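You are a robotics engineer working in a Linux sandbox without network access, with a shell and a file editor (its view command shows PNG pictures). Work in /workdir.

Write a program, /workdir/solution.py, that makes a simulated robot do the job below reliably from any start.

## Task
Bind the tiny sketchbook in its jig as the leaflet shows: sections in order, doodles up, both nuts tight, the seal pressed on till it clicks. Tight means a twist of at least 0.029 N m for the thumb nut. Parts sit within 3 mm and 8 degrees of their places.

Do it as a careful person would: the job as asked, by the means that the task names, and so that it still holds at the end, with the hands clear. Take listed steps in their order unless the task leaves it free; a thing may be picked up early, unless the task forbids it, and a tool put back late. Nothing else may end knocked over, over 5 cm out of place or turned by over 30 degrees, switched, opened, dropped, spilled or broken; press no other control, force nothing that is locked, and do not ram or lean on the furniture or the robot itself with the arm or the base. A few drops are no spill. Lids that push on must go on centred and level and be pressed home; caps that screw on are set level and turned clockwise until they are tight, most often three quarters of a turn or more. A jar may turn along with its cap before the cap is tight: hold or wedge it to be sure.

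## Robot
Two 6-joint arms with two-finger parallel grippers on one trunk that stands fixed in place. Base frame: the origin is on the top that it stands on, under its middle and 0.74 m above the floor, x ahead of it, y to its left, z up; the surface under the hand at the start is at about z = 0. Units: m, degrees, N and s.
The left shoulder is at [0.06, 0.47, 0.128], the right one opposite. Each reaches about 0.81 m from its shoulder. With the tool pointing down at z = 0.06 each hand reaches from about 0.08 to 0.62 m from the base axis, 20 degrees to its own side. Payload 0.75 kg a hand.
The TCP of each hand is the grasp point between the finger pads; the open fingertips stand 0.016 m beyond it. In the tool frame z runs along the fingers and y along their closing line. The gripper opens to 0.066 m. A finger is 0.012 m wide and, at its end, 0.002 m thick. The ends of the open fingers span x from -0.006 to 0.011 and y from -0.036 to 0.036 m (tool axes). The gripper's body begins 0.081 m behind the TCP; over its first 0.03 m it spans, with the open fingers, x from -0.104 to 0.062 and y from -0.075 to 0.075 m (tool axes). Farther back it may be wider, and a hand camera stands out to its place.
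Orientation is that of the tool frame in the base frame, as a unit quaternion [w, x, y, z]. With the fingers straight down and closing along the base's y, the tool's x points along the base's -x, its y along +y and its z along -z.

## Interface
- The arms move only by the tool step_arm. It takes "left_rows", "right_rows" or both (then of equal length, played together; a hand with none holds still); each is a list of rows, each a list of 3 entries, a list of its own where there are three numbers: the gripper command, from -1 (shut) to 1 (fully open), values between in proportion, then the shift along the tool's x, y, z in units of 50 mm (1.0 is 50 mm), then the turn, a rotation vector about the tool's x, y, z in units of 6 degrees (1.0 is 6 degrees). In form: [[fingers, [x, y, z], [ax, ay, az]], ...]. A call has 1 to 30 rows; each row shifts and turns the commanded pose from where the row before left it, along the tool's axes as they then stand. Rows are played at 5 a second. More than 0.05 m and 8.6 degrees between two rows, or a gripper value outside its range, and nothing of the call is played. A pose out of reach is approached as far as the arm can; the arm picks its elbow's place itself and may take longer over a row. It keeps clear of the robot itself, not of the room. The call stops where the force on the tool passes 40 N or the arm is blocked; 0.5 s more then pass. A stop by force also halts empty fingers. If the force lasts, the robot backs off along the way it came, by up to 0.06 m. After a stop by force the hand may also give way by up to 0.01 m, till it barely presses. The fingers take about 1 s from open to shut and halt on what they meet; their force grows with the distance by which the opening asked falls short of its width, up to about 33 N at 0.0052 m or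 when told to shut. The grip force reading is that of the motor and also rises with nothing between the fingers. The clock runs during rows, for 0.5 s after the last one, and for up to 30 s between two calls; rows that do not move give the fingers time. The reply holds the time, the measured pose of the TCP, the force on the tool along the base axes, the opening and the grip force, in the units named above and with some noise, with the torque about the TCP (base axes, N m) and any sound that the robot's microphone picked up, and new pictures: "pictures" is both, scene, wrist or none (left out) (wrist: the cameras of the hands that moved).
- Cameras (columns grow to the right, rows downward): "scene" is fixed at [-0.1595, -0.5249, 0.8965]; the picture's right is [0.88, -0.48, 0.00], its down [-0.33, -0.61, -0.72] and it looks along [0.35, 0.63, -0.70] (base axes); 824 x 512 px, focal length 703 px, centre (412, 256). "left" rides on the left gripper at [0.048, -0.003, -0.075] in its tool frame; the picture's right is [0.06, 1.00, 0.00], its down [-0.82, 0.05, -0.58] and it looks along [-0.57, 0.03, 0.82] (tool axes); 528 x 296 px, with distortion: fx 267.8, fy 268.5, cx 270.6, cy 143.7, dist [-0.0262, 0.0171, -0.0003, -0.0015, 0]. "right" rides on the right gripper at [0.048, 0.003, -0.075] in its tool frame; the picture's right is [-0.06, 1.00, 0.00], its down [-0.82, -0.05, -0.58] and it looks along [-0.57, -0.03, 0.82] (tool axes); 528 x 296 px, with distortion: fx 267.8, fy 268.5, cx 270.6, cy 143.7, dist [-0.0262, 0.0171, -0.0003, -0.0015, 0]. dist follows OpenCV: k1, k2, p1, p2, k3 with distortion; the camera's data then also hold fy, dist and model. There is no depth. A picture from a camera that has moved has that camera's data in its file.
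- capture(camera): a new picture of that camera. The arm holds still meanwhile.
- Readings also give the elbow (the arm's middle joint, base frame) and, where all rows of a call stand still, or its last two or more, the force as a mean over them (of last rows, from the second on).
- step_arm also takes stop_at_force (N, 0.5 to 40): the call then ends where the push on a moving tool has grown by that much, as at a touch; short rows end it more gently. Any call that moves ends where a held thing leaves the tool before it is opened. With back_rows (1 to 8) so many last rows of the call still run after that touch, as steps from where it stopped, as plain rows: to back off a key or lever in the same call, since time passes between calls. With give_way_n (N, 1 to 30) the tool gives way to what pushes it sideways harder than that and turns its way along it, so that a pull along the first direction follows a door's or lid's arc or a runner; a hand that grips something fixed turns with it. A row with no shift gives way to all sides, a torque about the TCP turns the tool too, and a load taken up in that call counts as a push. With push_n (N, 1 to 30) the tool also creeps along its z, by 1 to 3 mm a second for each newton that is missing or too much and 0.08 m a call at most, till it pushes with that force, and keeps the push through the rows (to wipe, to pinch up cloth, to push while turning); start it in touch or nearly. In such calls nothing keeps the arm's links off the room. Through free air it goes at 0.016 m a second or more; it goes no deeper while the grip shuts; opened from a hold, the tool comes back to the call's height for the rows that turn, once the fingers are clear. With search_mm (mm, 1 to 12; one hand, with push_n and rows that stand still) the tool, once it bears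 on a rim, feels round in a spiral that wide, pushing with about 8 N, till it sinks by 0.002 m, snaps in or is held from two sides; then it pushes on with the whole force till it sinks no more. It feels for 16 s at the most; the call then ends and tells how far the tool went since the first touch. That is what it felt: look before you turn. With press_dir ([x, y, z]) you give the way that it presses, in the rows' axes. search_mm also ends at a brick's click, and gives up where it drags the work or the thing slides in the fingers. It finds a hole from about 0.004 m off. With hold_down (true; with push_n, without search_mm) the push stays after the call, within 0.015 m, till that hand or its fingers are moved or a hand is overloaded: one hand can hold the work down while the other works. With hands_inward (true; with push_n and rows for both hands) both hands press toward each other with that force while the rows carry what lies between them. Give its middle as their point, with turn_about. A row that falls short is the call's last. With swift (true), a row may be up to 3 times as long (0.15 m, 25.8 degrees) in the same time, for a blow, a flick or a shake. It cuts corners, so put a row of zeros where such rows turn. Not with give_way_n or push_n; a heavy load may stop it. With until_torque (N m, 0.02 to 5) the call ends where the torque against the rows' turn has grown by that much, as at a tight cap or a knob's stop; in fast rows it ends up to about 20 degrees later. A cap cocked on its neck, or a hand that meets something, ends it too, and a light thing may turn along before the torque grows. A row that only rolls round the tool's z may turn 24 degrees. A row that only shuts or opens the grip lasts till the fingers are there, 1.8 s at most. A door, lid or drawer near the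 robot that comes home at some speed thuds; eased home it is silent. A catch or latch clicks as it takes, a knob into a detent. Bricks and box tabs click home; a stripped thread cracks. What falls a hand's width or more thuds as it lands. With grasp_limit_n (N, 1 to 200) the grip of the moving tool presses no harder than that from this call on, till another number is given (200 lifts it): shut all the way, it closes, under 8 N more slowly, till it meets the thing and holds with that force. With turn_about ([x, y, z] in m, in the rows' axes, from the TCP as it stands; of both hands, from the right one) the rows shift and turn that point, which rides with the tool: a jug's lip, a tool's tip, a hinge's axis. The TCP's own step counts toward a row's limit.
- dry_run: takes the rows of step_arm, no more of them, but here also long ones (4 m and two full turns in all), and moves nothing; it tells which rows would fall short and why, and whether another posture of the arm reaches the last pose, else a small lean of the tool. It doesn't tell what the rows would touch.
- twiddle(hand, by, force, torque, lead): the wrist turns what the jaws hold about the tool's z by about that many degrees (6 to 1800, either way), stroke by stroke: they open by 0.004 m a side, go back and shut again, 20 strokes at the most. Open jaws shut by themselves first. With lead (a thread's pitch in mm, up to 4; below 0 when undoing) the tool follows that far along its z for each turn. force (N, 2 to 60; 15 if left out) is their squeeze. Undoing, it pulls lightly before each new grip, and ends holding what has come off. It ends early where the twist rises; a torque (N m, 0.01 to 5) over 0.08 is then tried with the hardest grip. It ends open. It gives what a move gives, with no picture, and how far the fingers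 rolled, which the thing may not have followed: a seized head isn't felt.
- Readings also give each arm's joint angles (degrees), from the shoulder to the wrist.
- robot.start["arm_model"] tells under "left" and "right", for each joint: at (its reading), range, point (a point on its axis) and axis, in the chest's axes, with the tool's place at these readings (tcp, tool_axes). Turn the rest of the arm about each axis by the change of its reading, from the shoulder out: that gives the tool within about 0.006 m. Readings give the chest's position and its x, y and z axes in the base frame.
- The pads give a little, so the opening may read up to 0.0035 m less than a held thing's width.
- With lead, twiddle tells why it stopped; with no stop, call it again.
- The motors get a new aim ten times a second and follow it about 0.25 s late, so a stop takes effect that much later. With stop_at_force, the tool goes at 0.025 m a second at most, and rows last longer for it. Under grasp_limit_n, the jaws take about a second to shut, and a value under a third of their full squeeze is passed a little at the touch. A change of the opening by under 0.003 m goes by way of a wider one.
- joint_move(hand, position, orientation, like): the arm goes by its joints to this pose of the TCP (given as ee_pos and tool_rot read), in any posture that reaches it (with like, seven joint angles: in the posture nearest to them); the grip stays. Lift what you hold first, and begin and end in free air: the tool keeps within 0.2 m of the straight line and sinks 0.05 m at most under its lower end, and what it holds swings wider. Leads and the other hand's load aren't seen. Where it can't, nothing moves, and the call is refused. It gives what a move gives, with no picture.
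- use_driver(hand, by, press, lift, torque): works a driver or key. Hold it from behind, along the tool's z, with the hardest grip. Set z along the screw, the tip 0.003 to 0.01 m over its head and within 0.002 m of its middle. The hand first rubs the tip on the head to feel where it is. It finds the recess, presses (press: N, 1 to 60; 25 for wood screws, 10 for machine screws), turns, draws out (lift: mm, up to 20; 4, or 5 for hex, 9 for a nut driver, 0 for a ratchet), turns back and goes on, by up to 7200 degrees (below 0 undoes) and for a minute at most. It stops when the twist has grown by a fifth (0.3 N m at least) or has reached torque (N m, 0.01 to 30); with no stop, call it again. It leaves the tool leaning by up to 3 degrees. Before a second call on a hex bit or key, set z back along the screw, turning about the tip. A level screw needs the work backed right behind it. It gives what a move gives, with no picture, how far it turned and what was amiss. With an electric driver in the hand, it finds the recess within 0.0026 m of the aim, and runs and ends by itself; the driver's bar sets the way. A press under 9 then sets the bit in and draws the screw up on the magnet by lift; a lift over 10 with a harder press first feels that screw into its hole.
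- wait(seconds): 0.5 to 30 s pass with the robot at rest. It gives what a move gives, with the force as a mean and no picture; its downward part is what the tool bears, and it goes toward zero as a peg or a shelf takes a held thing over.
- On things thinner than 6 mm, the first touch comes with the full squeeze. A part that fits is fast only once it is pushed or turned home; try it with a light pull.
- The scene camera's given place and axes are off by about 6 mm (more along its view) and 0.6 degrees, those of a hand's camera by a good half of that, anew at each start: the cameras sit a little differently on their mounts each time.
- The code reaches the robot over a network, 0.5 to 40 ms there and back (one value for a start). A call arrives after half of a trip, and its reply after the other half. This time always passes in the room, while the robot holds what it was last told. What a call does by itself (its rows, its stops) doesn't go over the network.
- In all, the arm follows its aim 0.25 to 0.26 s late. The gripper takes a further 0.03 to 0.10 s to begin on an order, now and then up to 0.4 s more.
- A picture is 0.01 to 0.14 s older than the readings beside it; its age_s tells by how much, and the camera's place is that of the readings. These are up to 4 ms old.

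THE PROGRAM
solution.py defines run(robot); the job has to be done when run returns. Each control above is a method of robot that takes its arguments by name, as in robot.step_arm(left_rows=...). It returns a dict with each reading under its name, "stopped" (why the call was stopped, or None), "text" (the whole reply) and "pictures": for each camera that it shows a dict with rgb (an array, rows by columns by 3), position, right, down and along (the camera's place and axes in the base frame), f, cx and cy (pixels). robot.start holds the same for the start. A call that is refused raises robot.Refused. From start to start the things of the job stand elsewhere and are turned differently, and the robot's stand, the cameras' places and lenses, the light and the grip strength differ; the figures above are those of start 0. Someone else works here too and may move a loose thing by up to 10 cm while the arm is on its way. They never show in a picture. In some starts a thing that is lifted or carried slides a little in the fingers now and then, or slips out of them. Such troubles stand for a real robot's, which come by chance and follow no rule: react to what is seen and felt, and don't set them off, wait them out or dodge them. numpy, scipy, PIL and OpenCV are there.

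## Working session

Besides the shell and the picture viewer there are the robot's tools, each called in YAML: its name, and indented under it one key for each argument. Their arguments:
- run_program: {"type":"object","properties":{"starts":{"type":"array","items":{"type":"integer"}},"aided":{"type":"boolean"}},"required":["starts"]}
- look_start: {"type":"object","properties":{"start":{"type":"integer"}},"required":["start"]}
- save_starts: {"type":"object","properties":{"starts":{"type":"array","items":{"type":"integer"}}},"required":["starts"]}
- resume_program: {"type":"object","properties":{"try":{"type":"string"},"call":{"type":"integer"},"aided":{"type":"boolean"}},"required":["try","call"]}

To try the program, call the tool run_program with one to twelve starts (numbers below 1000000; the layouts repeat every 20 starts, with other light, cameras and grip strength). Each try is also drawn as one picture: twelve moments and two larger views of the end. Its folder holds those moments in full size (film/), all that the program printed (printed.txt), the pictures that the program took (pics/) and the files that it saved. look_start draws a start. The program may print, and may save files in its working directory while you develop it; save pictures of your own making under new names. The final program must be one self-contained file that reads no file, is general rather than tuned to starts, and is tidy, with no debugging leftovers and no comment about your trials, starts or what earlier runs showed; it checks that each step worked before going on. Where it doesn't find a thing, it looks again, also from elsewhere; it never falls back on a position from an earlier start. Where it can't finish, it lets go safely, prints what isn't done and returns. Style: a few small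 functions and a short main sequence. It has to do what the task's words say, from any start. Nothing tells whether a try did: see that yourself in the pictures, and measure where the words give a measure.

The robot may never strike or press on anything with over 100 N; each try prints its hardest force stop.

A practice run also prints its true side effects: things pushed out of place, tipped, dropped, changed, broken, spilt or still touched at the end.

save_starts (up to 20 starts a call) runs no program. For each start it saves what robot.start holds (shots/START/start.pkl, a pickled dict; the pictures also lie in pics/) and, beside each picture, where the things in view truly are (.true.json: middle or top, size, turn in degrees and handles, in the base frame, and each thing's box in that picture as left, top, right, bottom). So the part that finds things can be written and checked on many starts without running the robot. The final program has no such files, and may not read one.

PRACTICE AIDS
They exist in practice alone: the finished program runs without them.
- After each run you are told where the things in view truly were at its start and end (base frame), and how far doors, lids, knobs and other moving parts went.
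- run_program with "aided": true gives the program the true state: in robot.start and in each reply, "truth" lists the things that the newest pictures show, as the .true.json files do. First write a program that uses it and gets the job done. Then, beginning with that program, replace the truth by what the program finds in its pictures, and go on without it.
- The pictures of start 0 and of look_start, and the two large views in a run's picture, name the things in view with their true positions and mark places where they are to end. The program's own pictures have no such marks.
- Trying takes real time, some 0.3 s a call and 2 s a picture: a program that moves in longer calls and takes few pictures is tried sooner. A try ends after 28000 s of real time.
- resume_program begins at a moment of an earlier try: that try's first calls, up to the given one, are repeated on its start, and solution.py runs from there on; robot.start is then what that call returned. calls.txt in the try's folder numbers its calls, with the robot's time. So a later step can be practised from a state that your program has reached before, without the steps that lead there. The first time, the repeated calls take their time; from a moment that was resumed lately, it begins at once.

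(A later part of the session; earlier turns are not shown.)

```bash
cd /workdir/dev; cat src/a_geom.py src/b_shapes.py src/c_view.py src/e_calib.py
```

```text
"""Binds the tiny sketchbook in its jig.

The left arm assembles; the right arm passes it what lies beyond its reach. Poses are 4 x 4 matrices in the base
frame. The frame of a part sits in the middle of its underside, with z up and y toward the spine. The frame of a hand
sits between the fingertips, with z up the fingers, x along their closing line and y toward the camera.
"""
import cv2
import numpy as np
from scipy.optimize import least_squares
from scipy.spatial.transform import Rotation

MM, DEG = 1e-3, np.pi / 180


class Trouble(Exception):
    """A step did not work, but may be tried again."""


class Lost(Exception):
    """The job cannot be finished."""


# ---------------------------------------------------------------- poses

def pose(place=(0, 0, 0), turn=(0, 0, 0)):
    T = np.eye(4)
    T[:3, :3], T[:3, 3] = cv2.Rodrigues(np.array(turn, float))[0], place
    return T


def shift(x=0, y=0, z=0):
    return pose((x, y, z))


def upright(place, yaw=0):
    return pose(place, (0, 0, yaw))


def inverse(T):
    return np.linalg.inv(T)


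def apply(T, points):
    return np.asarray(points) @ T[:3, :3].T + T[:3, 3]


def vector(T):
    """The place and the rotation vector of a pose."""
    return np.r_[T[:3, 3], Rotation.from_matrix(T[:3, :3]).as_rotvec()]


def nudge(x):
    return pose(x[:3], x[3:])


def yaw_of(T):
    return np.arctan2(T[1, 0] - T[0, 1], T[0, 0] + T[1, 1])


def tilt_of(T):
    return np.arccos(np.clip(T[2, 2], -1, 1))


def levelled(T):
    return upright(T[:3, 3], yaw_of(T))


def apart(A, B):
    """The distance between two poses along the table."""
    return np.linalg.norm(A[:2, 3] - B[:2, 3])


def wrap(angle):
    return (angle + np.pi) % (2 * np.pi) - np.pi


# ---------------------------------------------------------------- shapes
# Edges are rows of a point and a direction; seen from outside, the thing lies to the left of that direction.

def line(a, b, count):
    a, b = np.array(a, float), np.array(b, float)
    along = (np.arange(count)[:, None] + 0.5) / count
    return np.c_[a + (b - a) * along, np.tile((b - a) / np.linalg.norm(b - a), (count, 1))]


def circle(x, y, z, radius, count, hole=False):
    angle = 2 * np.pi * np.arange(count) / count
    c, s, sign = np.cos(angle), np.sin(angle), -1 if hole else 1
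    return np.c_[x + radius * c, y + radius * s, z + 0 * c, -sign * s, sign * c, 0 * c]


def rectangle(width, depth, z, pitch, y=0, corner=1 * MM):
    w, d = width / 2, depth / 2
    sides = [((corner - w, -d), (w - corner, -d)), ((w, corner - d), (w, d - corner)),
             ((w - corner, d), (corner - w, d)), ((-w, d - corner), (-w, corner - d))]
    return np.vstack([line((a[0], a[1] + y, z), (b[0], b[1] + y, z), max(2, int(np.hypot(*np.subtract(b, a)) / pitch)))
                      for a, b in sides])


def finger_edges(width):
    """The outlines of both fingers in the hand's frame: inner edge, tip, outer edge."""
    edges = []
    for side in (1, -1):
        corners = [[side * (width / 2 + 2.76 * MM), -11 * MM, 30 * MM], [side * width / 2, -0.9 * MM, 0],
                   [side * width / 2, 9.1 * MM, 0], [side * (width / 2 + 2 * MM), 9.1 * MM, 0],
                   [side * (width / 2 + 14.8 * MM), 15.3 * MM, 30 * MM]]
        for i, count in ((0, 14), (1, 8), (3, 14)):
            edges.append(line(corners[i], corners[i + 1], count) * [1, 1, 1, -side, -side, -side])
    return np.vstack(edges)


JIG_TOP, JIG_BED = 22 * MM, 36 * MM
BAR_Y = 42.4 * MM
JIG_PLATE = np.vstack([rectangle(50.7 * MM, 6.2 * MM, JIG_TOP + 0.6 * MM, 2 * MM, BAR_Y),
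                       rectangle(110 * MM, 140.2 * MM, JIG_TOP, 5 * MM, corner=5 * MM)])
JIG_EDGES = np.vstack([JIG_PLATE, rectangle(44.9 * MM, 39.1 * MM, JIG_BED - 1.5 * MM, 2.5 * MM, corner=3 * MM)])


# ---------------------------------------------------------------- pictures

def spread(side, height, tilt, yaw):
    """How far a pose may be off, in mm and degrees."""
    return np.array([side * MM, side * MM, height * MM, tilt * DEG, tilt * DEG, yaw * DEG])


def chroma(rgb):
    """Red over green, blue over green, and brightness, all as logarithms."""
    r, g, b = np.moveaxis(np.log(np.maximum(rgb, 0) + 3), -1, 0)
    return np.stack([r - g, b - g, (r + g + b) / 3], -1)


class View:
    """A picture of a hand's camera, and where that camera was."""

    def __init__(self, picture, camera, table=0):
        self.rgb, self.camera = picture["rgb"].astype(np.float32), camera
        self.focal = np.array([picture["f"], picture.get("fy", picture["f"])])
        self.centre = np.array([picture["cx"], picture["cy"]]) - 0.5
        self.distortion = np.array(picture.get("dist", np.zeros(5)))
        self.tints = (chroma(cv2.GaussianBlur(self.rgb, (0, 0), 0.7)) - table).astype(np.float32)
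        self.free = np.ones(self.rgb.shape[:2], np.float32)

    def pixels(self, points):
        P = apply(inverse(self.camera), points)
        x, y = np.moveaxis(np.clip(P[..., :2] / np.maximum(P[..., 2:], 1e-3), -2, 2), -1, 0)
        k1, k2, p1, p2, k3 = self.distortion
        r = x * x + y * y
        gain = 1 + r * (k1 + r * (k2 + r * k3))
        bent = [x * gain + 2 * p1 * x * y + p2 * (r + 2 * x * x), y * gain + p1 * (r + 2 * y * y) + 2 * p2 * x * y]
        return np.stack(bent, -1) * self.focal + self.centre

    def on_plane(self, pixels, height):
        """Where the rays of these pixels meet a level plane."""
        flat = ((np.asarray(pixels, float) - self.centre) / self.focal).reshape(-1, 1, 2)
        flat = cv2.undistortPoints(flat, np.eye(3), self.distortion).reshape(-1, 2)
        rays, eye = np.c_[flat, np.ones(len(flat))] @ self.camera[:3, :3].T, self.camera[:3, 3]
        return eye + rays * (height - eye[2]) / np.minimum(rays[:, 2:], -0.05)

    def eye(self, T):
        """The camera's place in the frame of a pose."""
        return apply(inverse(T), self.camera[:3, 3])

    def scale(self, T):
        """Pixels per millimetre at a pose."""
        return self.focal[0] * MM / np.linalg.norm(self.eye(T))

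    @staticmethod
    def sample(image, pixels):
        return cv2.remap(image, pixels.astype(np.float32), None, cv2.INTER_CUBIC)

    def hide(self, pixels):
        """Marks the convex hull of these pixels as not to be looked at."""
        hidden = np.zeros(self.free.shape, np.uint8)
        cv2.fillConvexPoly(hidden, cv2.convexHull(pixels.round().astype(np.int32)), 1)
        self.free[cv2.dilate(hidden, np.ones((7, 7))) > 0] = 0

    def seen(self, pixels):
        inside = np.all((pixels > 3) & (pixels < np.array(self.free.shape[::-1]) - 4), axis=-1)
        return inside & (self.sample(self.free, pixels[None])[0] > 0.5)

    def tints_at(self, T, points):
        return self.sample(self.tints, self.pixels(apply(T, points))[None])[0]

    def search(self, T, edges, reach, mask=None):
        """Looks across each edge for the nearest strong step: of colour, or out of the mask if one is given."""
        points = apply(T, edges[:, :3])
        at = self.pixels(points)
        along = self.pixels(points + 0.1 * MM * edges[:, 3:] @ T[:3, :3].T) - at
        along /= np.linalg.norm(along, axis=1, keepdims=True) + 1e-9
        out = along[:, ::-1] * [-1, 1]
        offsets = np.arange(-reach - 1, reach + 1.1, 0.5)
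        grid = at[:, None] + offsets[:, None] * out[:, None]
        profile = sum(self.sample(self.rgb if mask is None else mask, grid + k * along[:, None]) for k in (-1, 0, 1))
        step = (profile[:, :-2] - profile[:, 2:]) / 3
        step = np.linalg.norm(step, axis=2) if mask is None else 50 * step
        best = np.argmax((step * np.exp(-0.5 * (offsets[1:-1] / reach) ** 2))[:, 1:-1], axis=1) + 1
        a, b, c = (step[np.arange(len(best)), best + k] for k in (-1, 0, 1))
        offset = offsets[best + 1] + 0.5 * np.clip(0.5 * (a - c) / np.minimum(a - 2 * b + c, -1e-6), -1, 1)
        least = 2 if mask is not None else 2 + 0.012 * np.linalg.norm(profile.mean(1), axis=1) / 3
        return at + offset[:, None] * out, out, (b > least) & (b >= np.maximum(a, c)) & self.seen(at)

    def fit(self, edges, T, doubt, reaches, mask=None, prior=None):
        """Moves a pose till its edges lie on those in the picture. Gives it and a score from 0 to 1."""
        prior = T if prior is None else prior
        for reach in reaches:
            found, out, ok = self.search(T, edges, reach, mask)
            for _ in range(4):
                inside = inverse(self.camera) @ T
                P = apply(inside, edges[:, :3])
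                miss = np.sum((self.pixels(apply(T, edges[:, :3])) - found) * out, axis=1)
                slope = np.c_[out, -np.sum(out * P[:, :2], axis=1) / P[:, 2]] * self.focal[0] / P[:, 2:] @ inside[:3, :3]
                J = np.c_[slope, np.cross(edges[:, :3], slope)]
                weight = ok / (1 + (4 * miss / reach) ** 2) / (0.5 * reach) ** 2
                pull = J.T @ (weight * miss) + vector(inverse(prior) @ T) / doubt ** 2
                T = T @ nudge(-np.linalg.solve(J.T * weight @ J + np.diag(doubt ** -2), pull))
        hits, seen = (np.array([part.mean() for part in np.array_split(flags, 8)])
                      for flags in (ok & (np.abs(miss) < 0.8), self.seen(found)))
        return T, np.exp(np.mean(np.log((hits + 0.05 + 0.1 * (1 - seen)) / (seen + 0.05 + 0.3 * (1 - seen)))))


# ---------------------------------------------------------------- calibration on the jig

def gaze(arm, eye, target):
    """The pose of the hand that puts its camera at eye, with target just beyond the fingertips in the picture."""
    way = np.subtract(target, eye)
    pitch = np.arctan2(np.hypot(*way[:2]), -way[2]) - 28 * DEG
    return upright(eye, np.arctan2(way[1], way[0]) + np.pi / 2) @ pose(turn=(-pitch, 0, 0)) @ pose(-arm.mount[:3, 3])


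def blobs(view, mask, height):
    """The patches of a mask as rectangles on a level plane: middle, yaw of the long side, length, width."""
    for contour in cv2.findContours(mask.astype(np.uint8), cv2.RETR_EXTERNAL, cv2.CHAIN_APPROX_NONE)[0]:
        if len(contour) >= 12:
            middle, size, angle = cv2.minAreaRect((view.on_plane(contour[:, 0], height)[:, :2] / MM).astype(np.float32))
            yield np.array(middle) * MM, (angle + 90 * (size[1] > size[0])) * DEG, max(size) * MM, min(size) * MM


def sight_jig(view, expected=None, edges=JIG_EDGES):
    """The jig's pose, looked for about the expected one or else from its red bar, or None."""
    if expected is None:
        r, g, b = np.moveaxis(cv2.GaussianBlur(view.rgb, (0, 0), 0.6) + 4, 2, 0)
        bars = blobs(view, (r > 1.7 * g) & (b > 0.58 * g) & (r > 1.7 * b), JIG_TOP)
        guesses = [upright((*middle, 0), yaw + way) @ shift(y=-BAR_Y) for middle, yaw, length, width in bars
                   for way in (0, np.pi) if 35 * MM < length < 70 * MM and width < 12 * MM]
    else:
        guesses = [expected @ shift(x * MM, y * MM) for x in range(-27, 28, 9) for y in range(-27, 28, 9)]
    fits = [view.fit(edges, T, spread(10, 10, 3, 4), (8, 6, 4, 3, 2, 1.5)) for T in guesses]
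    return max(fits + [(None, 0.6)], key=lambda fit: fit[1])[0]


def calibrate(arms, sightings, jig):
    """Fits the joints' offsets and the cameras' mounts to sightings of the jig. Gives the jig's pose."""
    doubt = np.r_[np.tile(np.r_[[1.5 * DEG] * 6, spread(0.3, 0.3, 0.3, 0.3)], 2), 0.1, 0.1, 0.1]
    placed = lambda x: upright((jig[0, 3] + x[24], jig[1, 3] + x[25], 0), yaw_of(jig) + x[26])

    def misses(x):
        errors, own = [x / doubt], dict(zip(arms, x[:24].reshape(2, 2, 6)))
        for arm, angles, seen in sightings:
            T = inverse(placed(x)) @ arm.forward(angles + own[arm][0])[0] @ nudge(own[arm][1]) @ arm.mount @ seen
            errors.append(vector(T) / spread(0.4, 0.5, 0.2, 0.15) * (0.18 / np.linalg.norm(seen[:3, 3])) ** 2)
        return np.concatenate(errors)

    x = least_squares(misses, np.zeros(27), x_scale=doubt, max_nfev=4).x
    x = least_squares(misses, x, x_scale=doubt, loss="soft_l1", f_scale=2, max_nfev=8).x
    for arm, (offsets, mount) in zip(arms, x[:24].reshape(2, 2, 6)):
        arm.offsets, arm.mount = offsets, nudge(mount) @ arm.mount
    return placed(x)
```

```bash
cd /workdir/dev; cat src/f_parts.py; cat dbg.py; cat mk.py; cat sh.py
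```

```text
# ---------------------------------------------------------------- the parts and how they are found

POST_X, POST_Y, POST_TOP = 16 * MM, 17 * MM, 26 * MM
STUD_Y, STUD_TOP = -8 * MM, 6 * MM
STENCIL = np.dstack([*np.meshgrid(*[np.arange(-38, 39) * MM] * 2), np.zeros((77, 77))])


def patch(xs, ys, z):
    return np.array([[x * MM, y * MM, z] for x in xs for y in ys])


def near(tints, hue, tolerance):
    return np.exp(-0.5 * np.sum((tints[..., :2] - hue) ** 2, -1) / tolerance ** 2)


class Grip:
    """A way to hold a part: the width between the fingers, and the hand's pose in the part's frame."""

    def __init__(self, span, yaw, place, back=0, lean=0, final=True):
        self.span, self.final, self.opening = span, final, min(OPEN, span + 14 * MM)
        self.pose = upright(np.array(place) * MM, yaw * DEG) @ pose(turn=(lean * DEG, 0, 0)) @ shift(y=-back * MM)


class Part:
    """Something to be bound in. Colours are chroma over that of the table."""
    turns, doubt, variants = [0], spread(10, 6, 0.1, 0.01), [np.eye(4)]
    least_seen, least_like, tries = 0.975, 0.1, 8

    def __init__(self, name, size, holes=(), hole_y=0):
        self.name, self.hole_y = name, hole_y * MM
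        self.width, self.depth, self.height = np.array(size) * MM
        self.holes, self.round = [x * MM for x in holes], size[0] == size[1]

    def grips(self):
        """In the middle of the pads to pass it on, and on the hand's axis to put it in."""
        return [Grip(self.width, yaw, (0, 0, 2), back, final=final)
                for back, final in ((4, False), (self.back, True)) for yaw in range(0, 360, 30)]

    def outline(self, eye):
        return rectangle(self.width, self.depth, self.height, 3 * MM, corner=3 * MM)

    def marks(self, eye):
        return np.vstack([circle(x, self.hole_y, self.height, 2.35 * MM, 16, hole=True) for x in self.holes])

    def edges(self, eye):
        return np.vstack([self.outline(eye), self.marks(eye)])

    def tone(self, tints):
        return tints[..., 2]

    def stencil(self, x, y):
        """Where the tone is high, and where it is low."""
        reach = np.min([np.hypot(x - hole, y) for hole in self.holes], 0)
        return (reach > 2.8 * MM) & (reach < 4.6 * MM), reach < 1.8 * MM

    def likeness(self, plan, seen, yaw):
        """How well the part, turned by yaw, matches each spot of a plan view of the tone."""
        x, y, _ = np.moveaxis(apply(upright((0, 0, 0), -yaw), STENCIL), -1, 0)
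        high, low = (region / region.sum() for region in self.stencil(x, y))
        return cv2.filter2D(plan, -1, high - low) * (cv2.filter2D(seen, -1, high + low) > 2 * self.least_seen)

    def could_be(self, view, T):
        ring = np.vstack([circle(x, 0, self.height, 3.7 * MM, 8)[:, :3] for x in self.holes])
        return np.mean(view.tints_at(T, ring) @ [0, 1, -0.5] < -0.15) > 0.45

    def looks_right(self, view, T):
        return self.could_be(view, T)

    def refine(self, view, T, doubt, prior):
        """Fits the part to the picture. Gives its pose and a score."""
        T, _ = view.fit(self.edges(view.eye(T)), T, doubt, [view.scale(T) + 1], prior=prior)
        return view.fit(self.edges(view.eye(T)), T, doubt, (2, 1.5), prior=prior)

    def rating(self, view, T, score):
        return score * (1 if self.looks_right(view, T) else 0.5)


class Strip(Part):
    turns, doubt = np.arange(0, 180, 6) * DEG, spread(10, 6, 1, 15)

    def grips(self):
        return ([Grip(self.width, yaw, (0, 0, z), 3) for z in (-1.5, 0.3) for yaw in (0, 180)]
                + [Grip(self.depth, yaw, (x, 0, 0.3), 4, final=False) for x in (0, -12, 12) for yaw in (90, -90)])


class Nut(Part):
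    back, variants = 0, [shift(y=y * MM) for y in (0, -2, 2)]

    def outline(self, eye):
        return circle(0, 0, self.height, 5.75 * MM, 24)

    def marks(self, eye):
        return circle(0, 0, self.height, 1.85 * MM, 16, hole=True)


class Seal(Part):
    back = 2

    def outline(self, eye):
        rim = circle(0, 0, 6.5 * MM, 6 * MM, 48)
        return rim[rim[:, :2] @ eye[:2] < 1 * MM * np.linalg.norm(eye[:2])]

    def marks(self, eye):
        return circle(0, 0, 7.3 * MM, 4.4 * MM, 20)

    def refine(self, view, T, doubt, prior):
        """The groove in its top looks much like its rim; against a coloured ground, the rim is where the grey ends."""
        grey = -3 * np.abs(view.tints[..., 1] - 0.06) * np.exp(view.tints[..., 2])
        rim, score = view.fit(self.outline(view.eye(T)), T, doubt, np.array([3, 1.5, 0.4]) * view.scale(T) + 1, grey)
        return (rim, score) if score > 0.3 else super().refine(view, T, doubt, prior)

    def likeness(self, plan, seen, yaw):
        """Chrome takes on the look of what is around it, but its edges run in circles."""
        slope = np.dot(np.dstack(np.gradient(plan)), [1j, 1])
        way, ring = slope ** 2 / (np.abs(slope) ** 2 + 3e-4), STENCIL[..., 0] + 1j * STENCIL[..., 1]
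        ring = np.exp(2j * np.angle(ring)) * (np.abs(np.abs(ring) - 5 * MM) < 2 * MM)
        match = sum(cv2.filter2D(part(way).copy(), -1, part(ring) / np.abs(ring).sum()) for part in (np.real, np.imag))
        return match * cv2.erode(seen, np.ones((17, 17)))

    def could_be(self, view, T):
        dome = view.tints_at(T, circle(0, 0, 7.5 * MM, 2 * MM, 12)[:, :3]).mean(0)
        return np.hypot(*(dome[:2] - (0, 0.06))) < 0.17

    def rating(self, view, T, score):
        """How far the brightness changes along the radius rather than across it, on all sides."""
        radii = np.arange(3, 7.1, 0.5)
        rings = np.array([circle(0, 0, 7 * MM, r * MM, 32)[:, :3] for r in radii])
        light = view.sample(view.tints[..., 2], view.pixels(apply(T, rings)))
        along = np.gradient(light, radii, axis=0)
        across = (np.roll(light, 1, 1) - np.roll(light, -1, 1)) / (radii[:, None] * np.pi / 8)
        along, across = (np.mean(slope.reshape(-1, 8, 4) ** 2, (0, 2)) for slope in (along, across))
        return np.exp(np.mean(np.log(np.clip((along - across) / (along + across + 1e-4), 0.05, 1)))) * self.could_be(view, T)


class Page(Part):
    turns, doubt = np.arange(0, 180, 12) * DEG, spread(10, 8, 0.3, 15)
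    variants = [upright((0, 0, 0), k * np.pi / 2) for k in range(4)]
    least_seen, least_like, tries = 0.75, 0.25, 2

    def __init__(self, name, colour):
        super().__init__(name, (45, 41.2, 1.6), (-16, 16), 16)
        self.colour = np.array(colour)

    def grips(self):
        return [Grip(self.depth if yaw % 180 else self.width, yaw, (0, 0, z), back, lean, yaw == lean == 0 and back == 2)
                for z in (-2, 0.3) for lean in (0, 15, -15, 30, -30) for back in (2, 15, -7) for yaw in (0, 180, 90, -90)]

    def tone(self, tints):
        return near(tints, self.colour, 0.05 + 0.25 * np.hypot(*self.colour))

    def stencil(self, x, y):
        out = np.maximum(np.abs(x) - self.width / 2, np.abs(y) - self.depth / 2)
        return (out < -0.5 * MM) & (out > -4 * MM), (out > MM) & (out < 4 * MM)

    def refine(self, view, T, doubt, prior):
        """A plate is first fitted to where its colour ends."""
        reaches, tone = np.array([4, 2]) * view.scale(T) + 1, self.tone(view.tints).astype(np.float32)
        return super().refine(view, view.fit(self.outline(view.eye(T)), T, doubt, reaches, tone)[0], doubt, prior)

    def margin(self, view, T):
        return view.tints_at(T, rectangle(self.width - 4 * MM, self.depth - 4 * MM, self.height, 4 * MM)[:, :3])

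    def could_be(self, view, T):
        return self.tone(self.margin(view, T)).mean() > 0.35

    def looks_right(self, view, T):
        """Both of its holes must stand out."""
        ring = lambda x, radius: view.tints_at(T, circle(x, self.hole_y, self.height, radius * MM, 8)[:, :3])
        return all(np.linalg.norm(ring(x, 1.4) - ring(x, 3.5).mean(0), axis=1).mean() > 0.15 for x in self.holes)

    def rating(self, view, T, score):
        return super().rating(view, T, score) * self.could_be(view, T)


class GreyPage(Page):
    least_like, tries = 0.08, 3

    def is_painted(self, view, T):
        """White and grey have one hue, but the face of the white section is painted blue."""
        face = view.tints_at(T, patch(range(-9, 10, 3), range(-9, 10, 3), self.height))
        return np.median(face[:, 0]) < np.median(self.margin(view, T)[:, 0]) - 0.08 and np.median(face[:, 1]) > 0

    def could_be(self, view, T):
        return super().could_be(view, T) and not self.is_painted(view, T)


class WhitePage(GreyPage):
    def tone(self, tints):
        """From the table it differs mainly in being lighter."""
        return near(tints, self.colour, 0.1) * np.exp(np.clip(tints[..., 2], -1, 1))

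    def could_be(self, view, T):
        return near(np.median(self.margin(view, T), 0), self.colour, 0.1) > 0.7 and self.is_painted(view, T)


class FrontCover(Page):
    def __init__(self, name):
        Part.__init__(self, name, (49.8, 43.8, 2), (-16, 16), 17)

    def walled(self, edges, eye):
        """The cover is dark all over: where a wall faces the eye, what shows is the foot of that wall."""
        facing = np.sum(edges[:, [4, 3]] * [1, -1] * (eye[:2] - edges[:, :2]), 1) > 0
        return edges - np.outer(facing, [0, 0, self.height, 0, 0, 0])

    def outline(self, eye):
        return self.walled(super().outline(eye), eye)

    def marks(self, eye):
        return self.walled(super().marks(eye), eye)

    def tone(self, tints):
        red, blue = tints[..., 0], tints[..., 1]
        return np.clip(np.min([4 * (red + blue) - 1, 6 * (blue - red), 12 * red], 0), 0, 1)

    def looks_right(self, view, T):
        return self.tone(view.tints_at(T, patch((-9, 0, 9), (-8,), STUD_TOP - MM))) @ [1, -2, 1] > 1


class BackCover(FrontCover):
    def grips(self):
        """Across both posts if that can be done, else by one."""
        both = [Grip(36 * MM, yaw, (0, 17, 12), 3, lean, final=lean == 0) for lean in (0, 15, -15, 30, -30) for yaw in (0, 180)]
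        return both + [Grip(4 * MM, yaw, (x, 17, 15), 3, lean, final=False)
                       for lean in (20, -20, 35, -35) for yaw in range(0, 360, 30) for x in (-16, 16)]

    def marks(self, eye):
        """The flanks and tips of the posts."""
        corners = [(2 * MM, 0, 17 * MM), (2 * MM, 0, 23 * MM), (1 * MM, 0, POST_TOP)]
        flank = np.vstack([line(*corners[:2], 4), line(*corners[1:], 2)])
        post = np.vstack([flank, flank * [-1, 1, 1, 1, -1, -1], circle(0, 0, POST_TOP, 1 * MM, 12)[2:5]])
        frames = [upright((x, POST_Y, 0), np.arctan2(eye[1] - POST_Y, eye[0] - x) + np.pi / 2) for x in self.holes]
        return np.vstack([np.c_[apply(T, post[:, :3]), post[:, 3:] @ T[:3, :3].T] for T in frames])

    def looks_right(self, view, T):
        return np.all(view.tints_at(T, patch((-16, 16), (17,), 21 * MM))[:, 1] < -0.1)


PAGES = [WhitePage("white section", (0.015, 0.06)), Page("pink section", (0.48, 0.26)),
         Page("blue section", (-0.40, 0.47)), Page("yellow section", (0.11, -0.89)),
         Page("green section", (-0.45, -0.28)), Page("orange section", (0.50, -0.53)),
         GreyPage("grey section", (0, 0.125))]
BACK, FRONT = BackCover("back cover"), FrontCover("front cover")
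STRIP, NUT, SEAL = Strip("spine strip", (45.8, 9.4, 3), (-16, 16)), Nut("thumb nut", (12, 12, 9), [0]), Seal("seal", (12, 12, 8))


def guesses(part, view, middle, radius):
    """Level poses, within a radius of a point, at which the picture is most like the part."""
    x, y = np.meshgrid(*[np.arange(-radius - 35 * MM, radius + 35 * MM, MM)] * 2)
    pixels = view.pixels(middle + np.dstack([x, y, np.full_like(x, part.height)]))
    seen = (view.sample(view.free, pixels) > 0.9).astype(np.float32)
    plan = view.sample(part.tone(view.tints).astype(np.float32), pixels) * seen
    scores = [part.likeness(plan, seen, yaw) for yaw in part.turns]
    best, turn = np.max(scores, 0) * (np.hypot(x, y) < radius), np.argmax(scores, 0)
    peaks = np.flatnonzero((best == cv2.dilate(best, np.ones((9, 9)))) & (best > part.least_like))
    poses = [upright(middle + [x.flat[i], y.flat[i], 0], part.turns[turn.flat[i]])
             for i in peaks[np.argsort(-best.flat[peaks])][:60]]
    return [T for T in poses if part.could_be(view, T)]


def best_fit(view, part, starts, doubt):
    fits = [part.refine(view, start, doubt, start) for start in starts]
    return max([(T, part.rating(view, T, score)) for T, score in fits], key=lambda fit: fit[1])


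def spot(part, view, middle, radius):
    """The fits of a part within a radius of a point, the best first. A plate may lie aslant on other things."""
    fits = []
    for guess in guesses(part, view, middle, radius)[:part.tries]:
        starts = guess @ np.array(part.variants)
        T, score = best_fit(view, part, starts, part.doubt)
        if isinstance(part, Page) and score < 0.85:
            leans = [pose(turn=(x * DEG, y * DEG, 0)) for x in (-18, 0, 18) for y in (-18, 0, 18)]
            slant, better = best_fit(view, part, [start @ lean for start in starts for lean in leans], spread(10, 8, 8, 15))
            if better > score + 0.08 and tilt_of(slant) > 6 * DEG:
                T, score = slant, better
        fits.append((T, score))
    return sorted(fits, key=lambda fit: -fit[1])

import pickle,time
np.set_printoptions(precision=3,suppress=True,linewidth=170)
LOG=[]; TXT=open('log.txt','w'); TAG=['']
def fmt(T):
    if T is None: return 'None'
    x=vector(T); return f'{np.round(x[:3]*1e3,1)} {np.round(x[3:]/DEG,1)}'
def say(*a): print(*a,file=TXT,flush=True)
def save(): pickle.dump(LOG,open('log.pkl','wb'))
def _wrap(cls,name,after):
    f=getattr(cls,name) if cls else globals()[name]
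    def g(*a,**k):
        r=f(*a,**k); after(r,*a,**k); return r
    setattr(cls,name,g) if cls else globals().__setitem__(name,g)
def _look(v,arm):
    import inspect
    st=inspect.stack(0); tag='/'.join(s.function for s in st[2:7] if s.function not in('g','<listcomp>','look_from'))
    part=next((s.frame.f_locals['part'].name for s in st[2:9] if isinstance(s.frame.f_locals.get('part'),Part)),'')
    v.n=len(LOG); say(f'#{v.n} look {arm.side} {tag} {part} t={arm.reply["time"]:.0f}')
    LOG.append(dict(tag=tag,part=part,side=arm.side,pic=arm.reply['pictures'][arm.side],camera=v.camera,free=np.packbits(v.free>0),white=arm.table,hand=arm.hand,angles=arm.angles,width=arm.width,truth=arm.reply.get('truth'),time=arm.reply['time'],fits=[]))
_wrap(Arm,'look',_look)
CALLS=[0]
_read=Arm.read
def _r(arm,reply):
    _read(arm,reply)
    if reply is not arm.robot.start:
        CALLS[0]+=1
        if reply['stopped'] or any('out of reach' in k for k in reply): say('  STOP',arm.side,reply['stopped'],fmt(arm.hand),[(k,reply[k]) for k in reply if 'out of' in k])
        if 'heard' in reply: say('  SOUND',reply['heard'])
Arm.read=_r
_init=Trouble.__init__
Trouble.__init__=lambda s,*a:(say('TROUBLE',*a),_init(s,*a))[1]
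_wrap(Arm,'move',lambda r,arm,*g,**k: say(f'  c{CALLS[0]} move {arm.side[0]} to {fmt(g[-1])} err {fmt(inverse(g[-1])@arm.hand)} F {np.array(arm.reply[arm.side+"_wrist_force"])} w {arm.width*1e3:.1f}'))
_wrap(Arm,'settle',lambda r,arm,g,*a,**k: say(f'  c{CALLS[0]} settle err {fmt(inverse(g)@arm.hand)}'))
_wrap(None,'follow_posts',lambda r,b,*a: say('  book',fmt(b.book)))
_wrap(None,'find_stud',lambda r,b,*a: say('  stud',fmt(inverse(b.book)@b.stud)))
_wrap(None,'enter',lambda r,b,part,goal,d: say('  DIP',part.name,fmt(inverse(goal)@b.left.hand@b.left.held),'held',fmt(b.left.held)))
_wrap(Arm,'fingers',lambda r,arm,o,**k: say(f'  c{CALLS[0]} fingers {o*1e3:.0f} -> {arm.width*1e3:.1f} grip {arm.reply[arm.side+"_grip_force"]} z {arm.hand[2,3]*1e3:.1f}'))
def _note(v,part,T,sc,kind):
    if hasattr(v,'n'):
        LOG[v.n]['fits'].append((part.name,T,sc))
        if 'scan' not in LOG[v.n]['tag']: say(f'  {kind} {part.name} {fmt(T)} score {sc:.2f}')
_wrap(None,'spot',lambda r,part,v,*a: r and _note(v,part,*r[0],'spot'))
def _bf(r,v,part,*a):
    import inspect
    if inspect.stack(0)[2].function!='spot': _note(v,part,*r,'fit')
_wrap(None,'best_fit',_bf)
_wrap(Bench,'pick',lambda r,b,arm,*a: say('  held',fmt(arm.held)))
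_wrap(None,'measure',lambda r,b,*a,**k: say('  in hand',fmt(b.left.held)))
_wrap(Bench,'sight',lambda r,b,arm,part,*a: part.round and say('  sighted',fmt(r)))
go=run
def run(robot):
    try: go(robot)
    except Exception as e:
        import traceback; say(traceback.format_exc()); print('END',repr(e))
    finally: save()
def dump(name,b,**kw):
    A=lambda x:{a:v for a,v in x.__dict__.items() if a not in('robot','reply','play')}
    pickle.dump(dict(left=A(b.left),right=A(b.right),bench={k:v for k,v in b.__dict__.items() if k not in('left','right','areas','stack')},stack=len(b.stack),calls=CALLS[0],time=max(b.left.reply['time'],b.right.reply['time']),**kw),open(name+'.pkl','wb')); say('STATE',name,max(b.left.reply['time'],b.right.reply['time']))
def restore(robot,S):
    b=Bench.__new__(Bench); b.left,b.right=Arm.__new__(Arm),Arm.__new__(Arm)
    for a,k in((b.left,'left'),(b.right,'right')): a.clicked=False; a.__dict__.update(S[k]); a.robot=robot; a.read(robot.start)
    b.__dict__.update({k:v for k,v in S['bench'].items() if k!='level'}); b.stack=([BACK]+PAGES+[FRONT,STRIP])[:S.get('stack',10)]; b.areas=[]; return b
SET=[]
_settle=Arm.settle
def _s(self,goal,point=(0,0,0),*a,**k):
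    p=self.play; rec=[]
    def play(c,**kw):
        b=self.angles; r=p(c,**kw); rec.append(np.r_[c[1]-self.slack(b),c[0]-self.slack(b),self.angles-b,self.sag.ravel()]/DEG); return r
    self.play=play
    try: return _settle(self,goal,point,*a,**k)
    finally: del self.play; SET.append(np.array(rec)); pickle.dump(SET,open('settle.pkl','wb'))
Arm.settle=_s

def tell(r,arm=None):
    t=[l for l in r['text'].split('\n') if not l.startswith(('right_','chest','left_elbow','left_joint','left_tool','left_ee'))]
    say('   REPLY',' | '.join(t), fmt(arm.hand) if arm else '')
def truth(L,name='nut'):
    return [(np.round(np.array(t['centre'])*1e3).astype(int).tolist(),int(t['yaw']),t['tilt'],t['foot_top_z'][0]) for t in L.reply.get('truth',[]) if name in t['name'] and (t['centre'][2]>0.035 or name=='jig')]
def _roll(r,L,angle,*a,**k):
    if angle<0: return
    say(f"  r {L.roll_left()/DEG:.0f} Mz {L.reply['left_wrist_torque'][2]} lag {(L.angles-L.aim)[5]/DEG:.2f} w {L.width*1e3:.1f} {fmt(L.hand)}",'STOPPED'*bool(r))
_wrap(Arm,'roll',_roll)
_wrap(None,'stroke',lambda r,L,seat,lags,step: r[0] and say('  STALL',round(np.median(lags[-15:])/DEG,2)))
_wrap(None,'tighten',lambda r,L,seat: say('  TIGHT',r,fmt(seat)))
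_wrap(None,'take_nut',lambda r,L,seat: say('  took',fmt(inverse(seat)@L.hand),'seat',fmt(seat)))
_wrap(Arm,'push',lambda r,L,f,**k: say('  PUSH',f,L.clicked,fmt(L.hand)))
_wrap(Bench,'calibrate',lambda r,b: say('jig',fmt(b.jig),b.left.offsets/DEG,b.right.offsets/DEG))
_wrap(Bench,'follow_jig',lambda r,b: say('jig now',fmt(b.jig)))
_wrap(None,'install',lambda r,b,part,put: dump(part.name.split()[0]+(str(len(b.taken)) if part is NUT else ''),b))
# mk.py RUN STATE script  -> builds a resume program
import sys,base64,subprocess
run,st,x=sys.argv[1:4]
open('/workdir/dev/_st.py','w').write("import base64\nSTATE=pickle.loads(base64.b64decode(%r))\n"%base64.b64encode(open(f'/workdir/runs/{run}/{st}.pkl','rb').read()).decode())
subprocess.run(['python','build.py','dbg.py','_st.py',x],cwd='/workdir/dev')
from dv import *
import sys
ALL={p.name:p for p in PAGES+[BACK,FRONT,STRIP,NUT,SEAL]}
def runlog(run): return views(pickle.load(open(f'/workdir/runs/{run}/log.pkl','rb')))
def show(run,idx,box=(264,110,105),size=420,cols=4,gamma=0.7,fits=True):
    L=runlog(run); ims=[]
    for i in idx:
        l=L[i]; it=[overlay(l['v'],ALL[n],T) for n,T,sc in l['fits']] if fits else []
        im=draw(l['v'],it,4,box,gamma); ims.append(label(cv2.resize(im,(size,size*im.shape[0]//im.shape[1]),interpolation=cv2.INTER_AREA),f"#{i} {l['tag'][:16]} {l['part'][:6]} "+' '.join(f'{f[2]:.2f}' for f in l['fits'])))
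    return ims
if __name__=='__main__':
    kw=eval('dict('+(sys.argv[3] if len(sys.argv)>3 else '')+')'); tile(show(sys.argv[1],eval(sys.argv[2]),**kw),kw.get('cols',4))
```

```bash
cd /workdir; ls; ls runs 2>/dev/null | tail -30; cat tmp/nl.sh
```

```text
dev
log.txt
pics
runs
shots
solution.py
start0
tmp
016_start0
017_start0
018_start0
019_start0
020_start0
021_start0
021_start3
021_start5
021_start6
022_start0
023_start1
023_start10
023_start16
023_start2
023_start3
023_start4
023_start5
023_start8
024_start43
024_start46
024_start47
024_start49
024_start51
024_start52
024_start53
024_start54
024_start55
024_start57
024_start58
024_start59
for s in "$@"; do echo == $s; awk '/STATE spine/{f=1} f' /workdir/runs/$s/log.txt | grep -E "^  r |took|TIGHT|STALL|TROUBLE|STOP " | awk '/^  r /{printf "%s/%s ", $6,$4; next} /took/{split($0,a,"[][]"); gsub(/ +/," ",a[2]); printf "\n[%s] ",a[2]; next} /STALL/{printf "STALL(%s)",$2; next} {printf " %s",substr($0,1,50)}'; echo; done
```

```bash
cd /workdir; bash tmp/nl.sh 024_start43 024_start58 | cut -c1-260 | head -70
```

```text
== 024_start43
0.47/-0.03 
[-0.4 -0.1 4.1] 0.68/0.03 0.71/-0.01 0.39/-0.01 
[-0.5 0.6 3.3] 0.66/-0.02 0.71/-0.03 0.72/-0.03 
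[ 0.1 -0.5 3.1] 0.82/0.01 1.12/0.08 0.73/-0.04 
[-0.1 0.1 2.7] 0.57/0.07 0.55/0.03 1.08/0.01 
[-0.5 0.2 2.3] 0.65/0.01 1.06/-0.02 0.98/0.0 0.85/0.0 1.06/0.04 1.11/0.03 0.80/0.05 1.17/0.09 1.11/-0.02 0.88/0.0 0.73/0.05 
[ 0.1 -0.2 4. ] 0.78/0.05 0.36/-0.01 1.20/0.02 0.81/0.02 0.70/-0.01 0.85/-0.02 0.92/0.05 0.94/0.04 0.91/-0.04 0.76/-0.05 0.67/-0.02 
[-0.5 0.2 3.4] 1.07/0.05 0.83/0.01 0.99/0.07 1.32/0.11 1.26/0.16 2.08/0.2 STALL(0.91)
[-0. 0.1 3.9] 1.09/0.1 1.68/0.11    STOP left stopped in row 3 (left hand): the held0.00/-0.08 
[0.3 0.2 3.3] 1.30/0.16 0.10/0.03 
[-0.4 0.5 4. ] 0.68/0.05 1.22/0.18 0.36/0.07 0.96/0.17 1.85/0.23 STALL(0.99)
[ 0.5 -0.4 3.1] 1.48/0.1    STOP left stopped in row 3 (left hand): the held0.00/-0.07 
[-0. 0.2 3.9] 1.07/0.14 1.37/0.17 0.65/0.11 1.30/0.12 1.13/0.15 0.59/0.06 0.89/0.18 -0.16/-0.12 
[0.2 0.2 3.9] 1.15/0.16 1.00/0.2 0.90/0.05 1.44/0.22 1.20/0.18 0.68/0.04 1.32/0.2 0.47/0.05 
[ 0.3 -0.6 3.7] 1.18/0.15 0.51/0.1 0.46/0.03 0.25/0.12 
[ 0.1 -0.2 2.6] 1.17/0.16 0.64/0.04 1.23/0.09 1.48/0.17 0.94/0.13 1.61/0.26 1.14/0.12 
[ 0.3 -0.3 2.8] 0.45/0.02 1.21/0.1 1.96/0.19 STALL(1.14)
[ 0. -0.1 3.6] 0.36/0.02 0.98/0.11 1.17/0.13 0.77/-0.01 1.00/0.12 1.30/0.21 0.63/0.15 
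[0.1 0.2 3.3] 0.35/0.02 1.16/0.12 1.85/0.28 STALL(1.0)
[-0.1 -0.5 3.6] 0.40/-0.07 0.87/0.04 1.47/0.15 -0.03/0.0 0.84/0.09 1.24/0.18 0.19/-0.05 1.13/0.16 1.61/0.21 0.66/0.11 
[ 0.6 -0.4 4.2] 0.39/0.05 0.92/0.17    STOP left stopped in row 3 (left hand): the held0.00/-0.06    TIGHT False [332.3 167.7  54.2] [ 0.   0.  -0.6]
== 024_start58
0.58/0.06 
[-0.2 -0.1 3.3] 0.84/0.06 0.48/0.07 -0.02/-0.02 
[-0. -0.1 3.7] 0.55/0.03 0.30/0.07 0.36/-0.06 
[ 0.6 -0.4 2.8] 0.20/0.08 0.37/-0.06 0.33/-0.07 
[ 0.1 -0.4 2.7] 0.74/0.07 0.86/0.04 0.19/-0.05 
[ 0. -0.5 4.1] 0.73/0.0 0.84/-0.04 0.55/-0.04 0.90/0.02 0.46/0.03 0.75/0.06 0.68/0.05 0.29/0.04 0.20/-0.03 0.59/0.07 0.92/0.07 
[ 0.3 -0.1 3.8] 0.31/-0.01 0.66/0.04 -0.13/-0.04 0.73/0.02 0.35/0.01 0.48/0.05 0.80/0.07 0.55/-0.04 0.38/-0.06 0.56/-0.04 0.34/-0.06 
[-0.3 0.2 2.9] 0.54/-0.07 0.05/-0.08 0.36/0.0 0.89/0.03 0.21/-0.01 0.55/0.14 0.68/0.06 1.26/0.11 0.95/0.09 1.12/0.09 0.72/0.05 
[ 0.1 -0.2 3.2] 1.24/0.13    STOP left stopped in row 3 (left hand): the held0.00/0.02 
[-0.2 -0.2 2.7] 1.14/0.08 1.80/0.22 STALL(0.68)
[-0.3 -0.3 3.3] 1.30/0.11 0.97/0.16 
[ 0.4 -0.3 3.1] 1.08/0.09 1.59/0.15 
[ 0.5 -0.3 3.4] 0.90/0.1 0.40/0.02 
[ 0.1 -0.2 3.1] 0.75/0.1    STOP left stopped in row 3 (left hand): the held0.00/0.05 
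[ 0.2 -0.3 3.1] 1.00/0.09    STOP left stopped in row 3 (left hand): the held0.00/0.04 
[-0.2 -0. 3.9] 0.92/0.09    STOP left stopped in row 3 (left hand): the held0.00/0.03 
[-0.6 -0.4 3.1] 0.92/0.11 0.70/0.01 
[0.5 0.5 2.7] 0.89/0.08 0.67/0.05 
[-0.2 0.2 3. ] 1.13/0.12    STOP left stopped in row 3 (left hand): the held0.00/0.06 
[-0.1 0. 2.8] 0.87/0.1 0.15/0.02 0.31/0.06 1.45/0.23 
[-0.1 -0.1 3.2] 0.97/0.04 0.66/0.01 0.65/0.09 1.73/0.32 STALL(0.87)   TIGHT False [278.7 217.4  54.2] [ 0.   0.  -0.2]
```

```bash
cd /workdir/dev; grep -n -A10 "def twist" src_bak3/d_arm.py; cd /workdir; for s in 46 47 49 51 53 54 55 59; do bash tmp/nl.sh 024_start$s | awk 'NR<=11' | sed -E 's#-?[0-9.]+/##g' | cut -c1-150; done
```

```text
132:    def twist(self, count):
133-        """The torque against a clockwise roll, as the mean of so many readings."""
134-        readings = [self.reply[self.side + "_wrist_torque"][2]]
135-        while len(readings) < count:
136-            self.play([self.aim])
137-            readings.append(self.reply[self.side + "_wrist_torque"][2])
138-        return np.mean(readings)
139-
140-    def push(self, force, **options):
141-        """Presses along the fingers."""
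142-        self.send([self.row(np.zeros(6))] * 8, self.aim, push_n=force, **options)
== 024_start46
0.07 
[-0.9 0.1 3.7] 0.03 0.0 -0.06 
[-0.2 0.2 3.7] 0.0 0.04 0.01 
[-0.5 0.3 3.4] 0.05 0.07 0.05 
[ 0.8 -0.9 4.3] 0.05 0.02 0.02 
[-0.5 -0.2 3.1] -0.01 -0.04 -0.04 0.0 -0.03 -0.03 -0.01 0.1 -0.02 -0.04 -0.02 
[-0. 0.1 3.2] -0.06 -0.03 0.01 0.03 0.02 -0.05 0.01 -0.05 -0.02 0.03 0.02 
[-0. -0.3 3.3] -0.04 -0.03 -0.07 0.05 -0.01 0.01 0.05 0.11 0.06 0.09 0.15 STALL(0.78)
[-0.1 0.1 3.6] 0.11    STOP left stopped in row 3 (left hand): the held-0.06 
[-1.7 1.6 2.9] 0.09 0.04 0.17 0.04 
== 024_start47
-0.05 
[0.2 0.1 2.5] -0.05 0.04 -0.01 
[ 0.6 -0.5 4.2] 0.01 0.05 0.01 
[0.2 0.2 3.4] 0.06 0.05 0.07 
[-0.1 -0.6 3.8] 0.07 0.0 0.07 
[-0.1 -0.4 3.1] -0.07 -0.06 -0.02 -0.08 0.01 0.02 -0.01 -0.02 -0.01 0.03 -0.04 
[-0. -0.3 3.5] 0.02 0.08 0.05 0.04 0.06 0.07 0.05 -0.05 -0.05 -0.09 0.03 
[-0.1 -0.1 2.7] -0.01 0.03 0.12 0.07 0.21 STALL(0.35)
[ 0.1 -0.2 3.7] 0.13 STALL(0.35)
[-0.2 -0.3 4.1] 0.14 STALL(0.35)   TIGHT True [326.9 218.7  54.2] [ 0.   0.  -0.3]0.04 
== 024_start49
0.01 
[-2.6 3.7 0.4] -0.01 
[-0.4 -0.1 3.6] 0.05 STALL(0.2)
[-0.3 -0.1 3.7] 0.0 STALL(0.2)
[-0.6 0.3 2.9] 0.04 STALL(0.2)   TIGHT False [279.5 215.3  54.2] [ 0.   0.  -0.4]
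== 024_start51
0.1 
[ 0.1 -0.1 3.7] 0.05 -0.01 -0.07 
[ 0.1 -0.3 3.4] 0.02 0.0 -0.01 
[ 0.3 -0.4 3.1] 0.04 -0.04 -0.04 
[-0.5 -0. 2.3] -0.03 0.06 0.04 
[-0.3 0.3 3.3] 0.04 0.03 -0.01 0.05 0.06 0.02 0.07 -0.01 0.06 -0.06 0.01 
[ 0.3 -0.5 3.8] 0.04 -0.03 0.01 0.03 0.01 0.05 0.01 0.03 0.0 -0.02 0.01 
[-0.5 0. 3.1] -0.02 0.07 0.09 0.23 STALL(1.27)
[0.2 0.1 2.8] 0.18 STALL(1.27)
[-0.2 0.3 2.9] 0.16 STALL(1.27)   TIGHT True [318.8 119.7  54.2] [0.  0.  0.8]0.05 
== 024_start53
-0.02 
[-0.6 -0.8 3.4] 0.04 0.03 0.06 
[-0.3 -0. 3.6] 0.04 0.01 -0.07 
[-0.5 0.5 3.3] 0.11 0.07 -0.03 
[-0.4 0.1 3.4] 0.02 0.01 0.01 
[-0. -0. 3.5] -0.02 -0.05 0.02 -0.03 -0.04 0.01 0.01 0.01 0.03 0.03 -0.02 
[0.1 0.3 3.8] -0.01 -0.04 -0.06 -0.03 -0.01 0.0 -0.04 -0.02 -0.06 0.0 -0.01 
[ 0. -0.1 2.8] -0.02 0.06 0.1 0.16 STALL(0.94)
[-0.2 -0.1 2.7] 0.09 0.2 STALL(0.94)
[-0.2 -0.2 2.6] 0.19 STALL(0.94)   TIGHT True [329.7 117.1  54.2] [ 0.   0.  -1.4]-0.02 
== 024_start54
-0.02 
[-0.3 -0.4 3.4] -0.04 -0.03 -0.04 
[0. 0.2 3.4] -0.01 -0.03 -0.03 
[-0.8 -0.5 2.6] -0.01 0.01 0.02 
[-0.1 0.2 4.1] -0.05 0.08 0.0 
[ 0.4 -0. 2.9] 0.08 0.06 STALL(0.66)
[-0.4 -0. 3.4] 0.05 -0.03 0.07 0.04 0.06 0.08 0.07 0.0 -0.02 0.01 0.01 
[ 0.1 -0.4 2.8] 0.02 0.03 0.07 0.01 -0.02 0.08 0.07 0.06 0.01 0.07 0.05 
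[ 0.1 -0.4 2.8] 0.1 0.06 0.06 0.24 0.14 STALL(1.23)
[ 0.1 -0.5 4.5] 0.11 0.12 0.2 STALL(1.3)
== 024_start55
0.01 
[ 0.1 -0.7 3.7] -0.05 0.02 -0.01 
[0.1 0. 3.7] -0.04 -0.01 0.02 
[-0.1 -0.2 3.1] 0.01 0.06 -0.01 
[-0.2 -0.3 2.9] 0.0 0.05 0.01 
[ 0.1 -0.2 3.8] 0.0 0.0 0.04 0.06 0.02 -0.01 0.04 0.02 0.04 0.09 -0.02 
[-0.2 0.3 2.8] 0.01 -0.02 -0.05 -0.02 0.06 0.07 0.04 0.03 0.05 0.07 0.07 
[ 0.3 -0.6 4.3] -0.01 -0.03 0.04 0.18 0.28 STALL(0.64)
[-0.1 -0.5 3. ] 0.12 0.0 
[-0.5 -0.7 3.3] 0.08    STOP left stopped in row 3 (left hand): the held0.02 
== 024_start59
0.04 
[-0.1 -0. 2.8] 0.02 0.03 0.07 
[0. 0.2 3.2] 0.01 0.02 0.08 
[ 0.5 -0.8 2.9] 0.07 0.06 0.03 
[-0.2 -0.2 3.3] 0.08 0.09 0.02 
[-0.6 0.4 3.1] 0.0 0.01 0.04 0.09 0.05 0.05 0.07 0.06 0.04 0.04 -0.01 
[-0.2 -0. 3.2] -0.06 -0.03 0.03 0.02 0.06 0.0 0.07 0.06 0.01 0.03 0.0 
[-0.3 -0.6 3.3] 0.06 0.04 0.09 0.16 0.18 0.11 -0.03 
[-0.6 0.5 2.7] 0.14 STALL(1.23)
[ 0.1 -0.1 3.3] 0.15 0.0 0.27 STALL(1.22)
```

```bash
cd /workdir; ls runs | head -60 | tr '\n' ' '; echo; sed -n '/^def stroke/,/^def screw/p;/^def tighten/,/^def screw/p' dev/src_bak3/h_job.py | head -60; grep -l "twist" runs/*/log.txt
```

```text
002_start1 003_start0 004_start0 005_start10 005_start11 005_start16 005_start2 005_start3 005_start8 006_start1 007_start1 008_start0 008_start12 008_start19 009_start12 010_start19 010_start21 010_start24 010_start25 010_start28 010_start34 010_start37 011_start0 011_start1 011_start8 012_start8 013_start1 013_start4 013_start8 014_start0 014_start1 015_start0 016_start0 017_start0 018_start0 019_start0 020_start0 021_start0 021_start3 021_start5 021_start6 022_start0 023_start1 023_start10 023_start16 023_start2 023_start3 023_start4 023_start5 023_start8 024_start43 024_start46 024_start47 024_start49 024_start51 024_start52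 024_start53 024_start54 024_start55 024_start57 
def tighten(arm, seat):
    """Turns the nut in short steps till it twists back much harder than it did while it ran free."""
    free = []
    for _ in range(10):
        take_nut(arm, seat)
        hold = arm.leaning()
        while arm.roll_left() > 25 * DEG and arm.width > 9.7 * MM and apart(arm.hand, seat) < 2.8 * MM:
            if arm.roll(30 * DEG, 16 * DEG, hold):
                break
            hold = arm.aim
            if len(free) > 5 and all(arm.twist(count) > np.median(free[-12:]) + TWIST * share
                                     for count, share in ((1, 0.7), (3, 0.9), (6, 1))):
                return True
            free.append(arm.twist(1))
        if arm.width < 5 * MM:
            break
    return False


def screw(bench, part):
runs/016_start0/log.txt
runs/023_start1/log.txt
runs/023_start2/log.txt
runs/023_start4/log.txt
runs/023_start5/log.txt
runs/023_start8/log.txt
```

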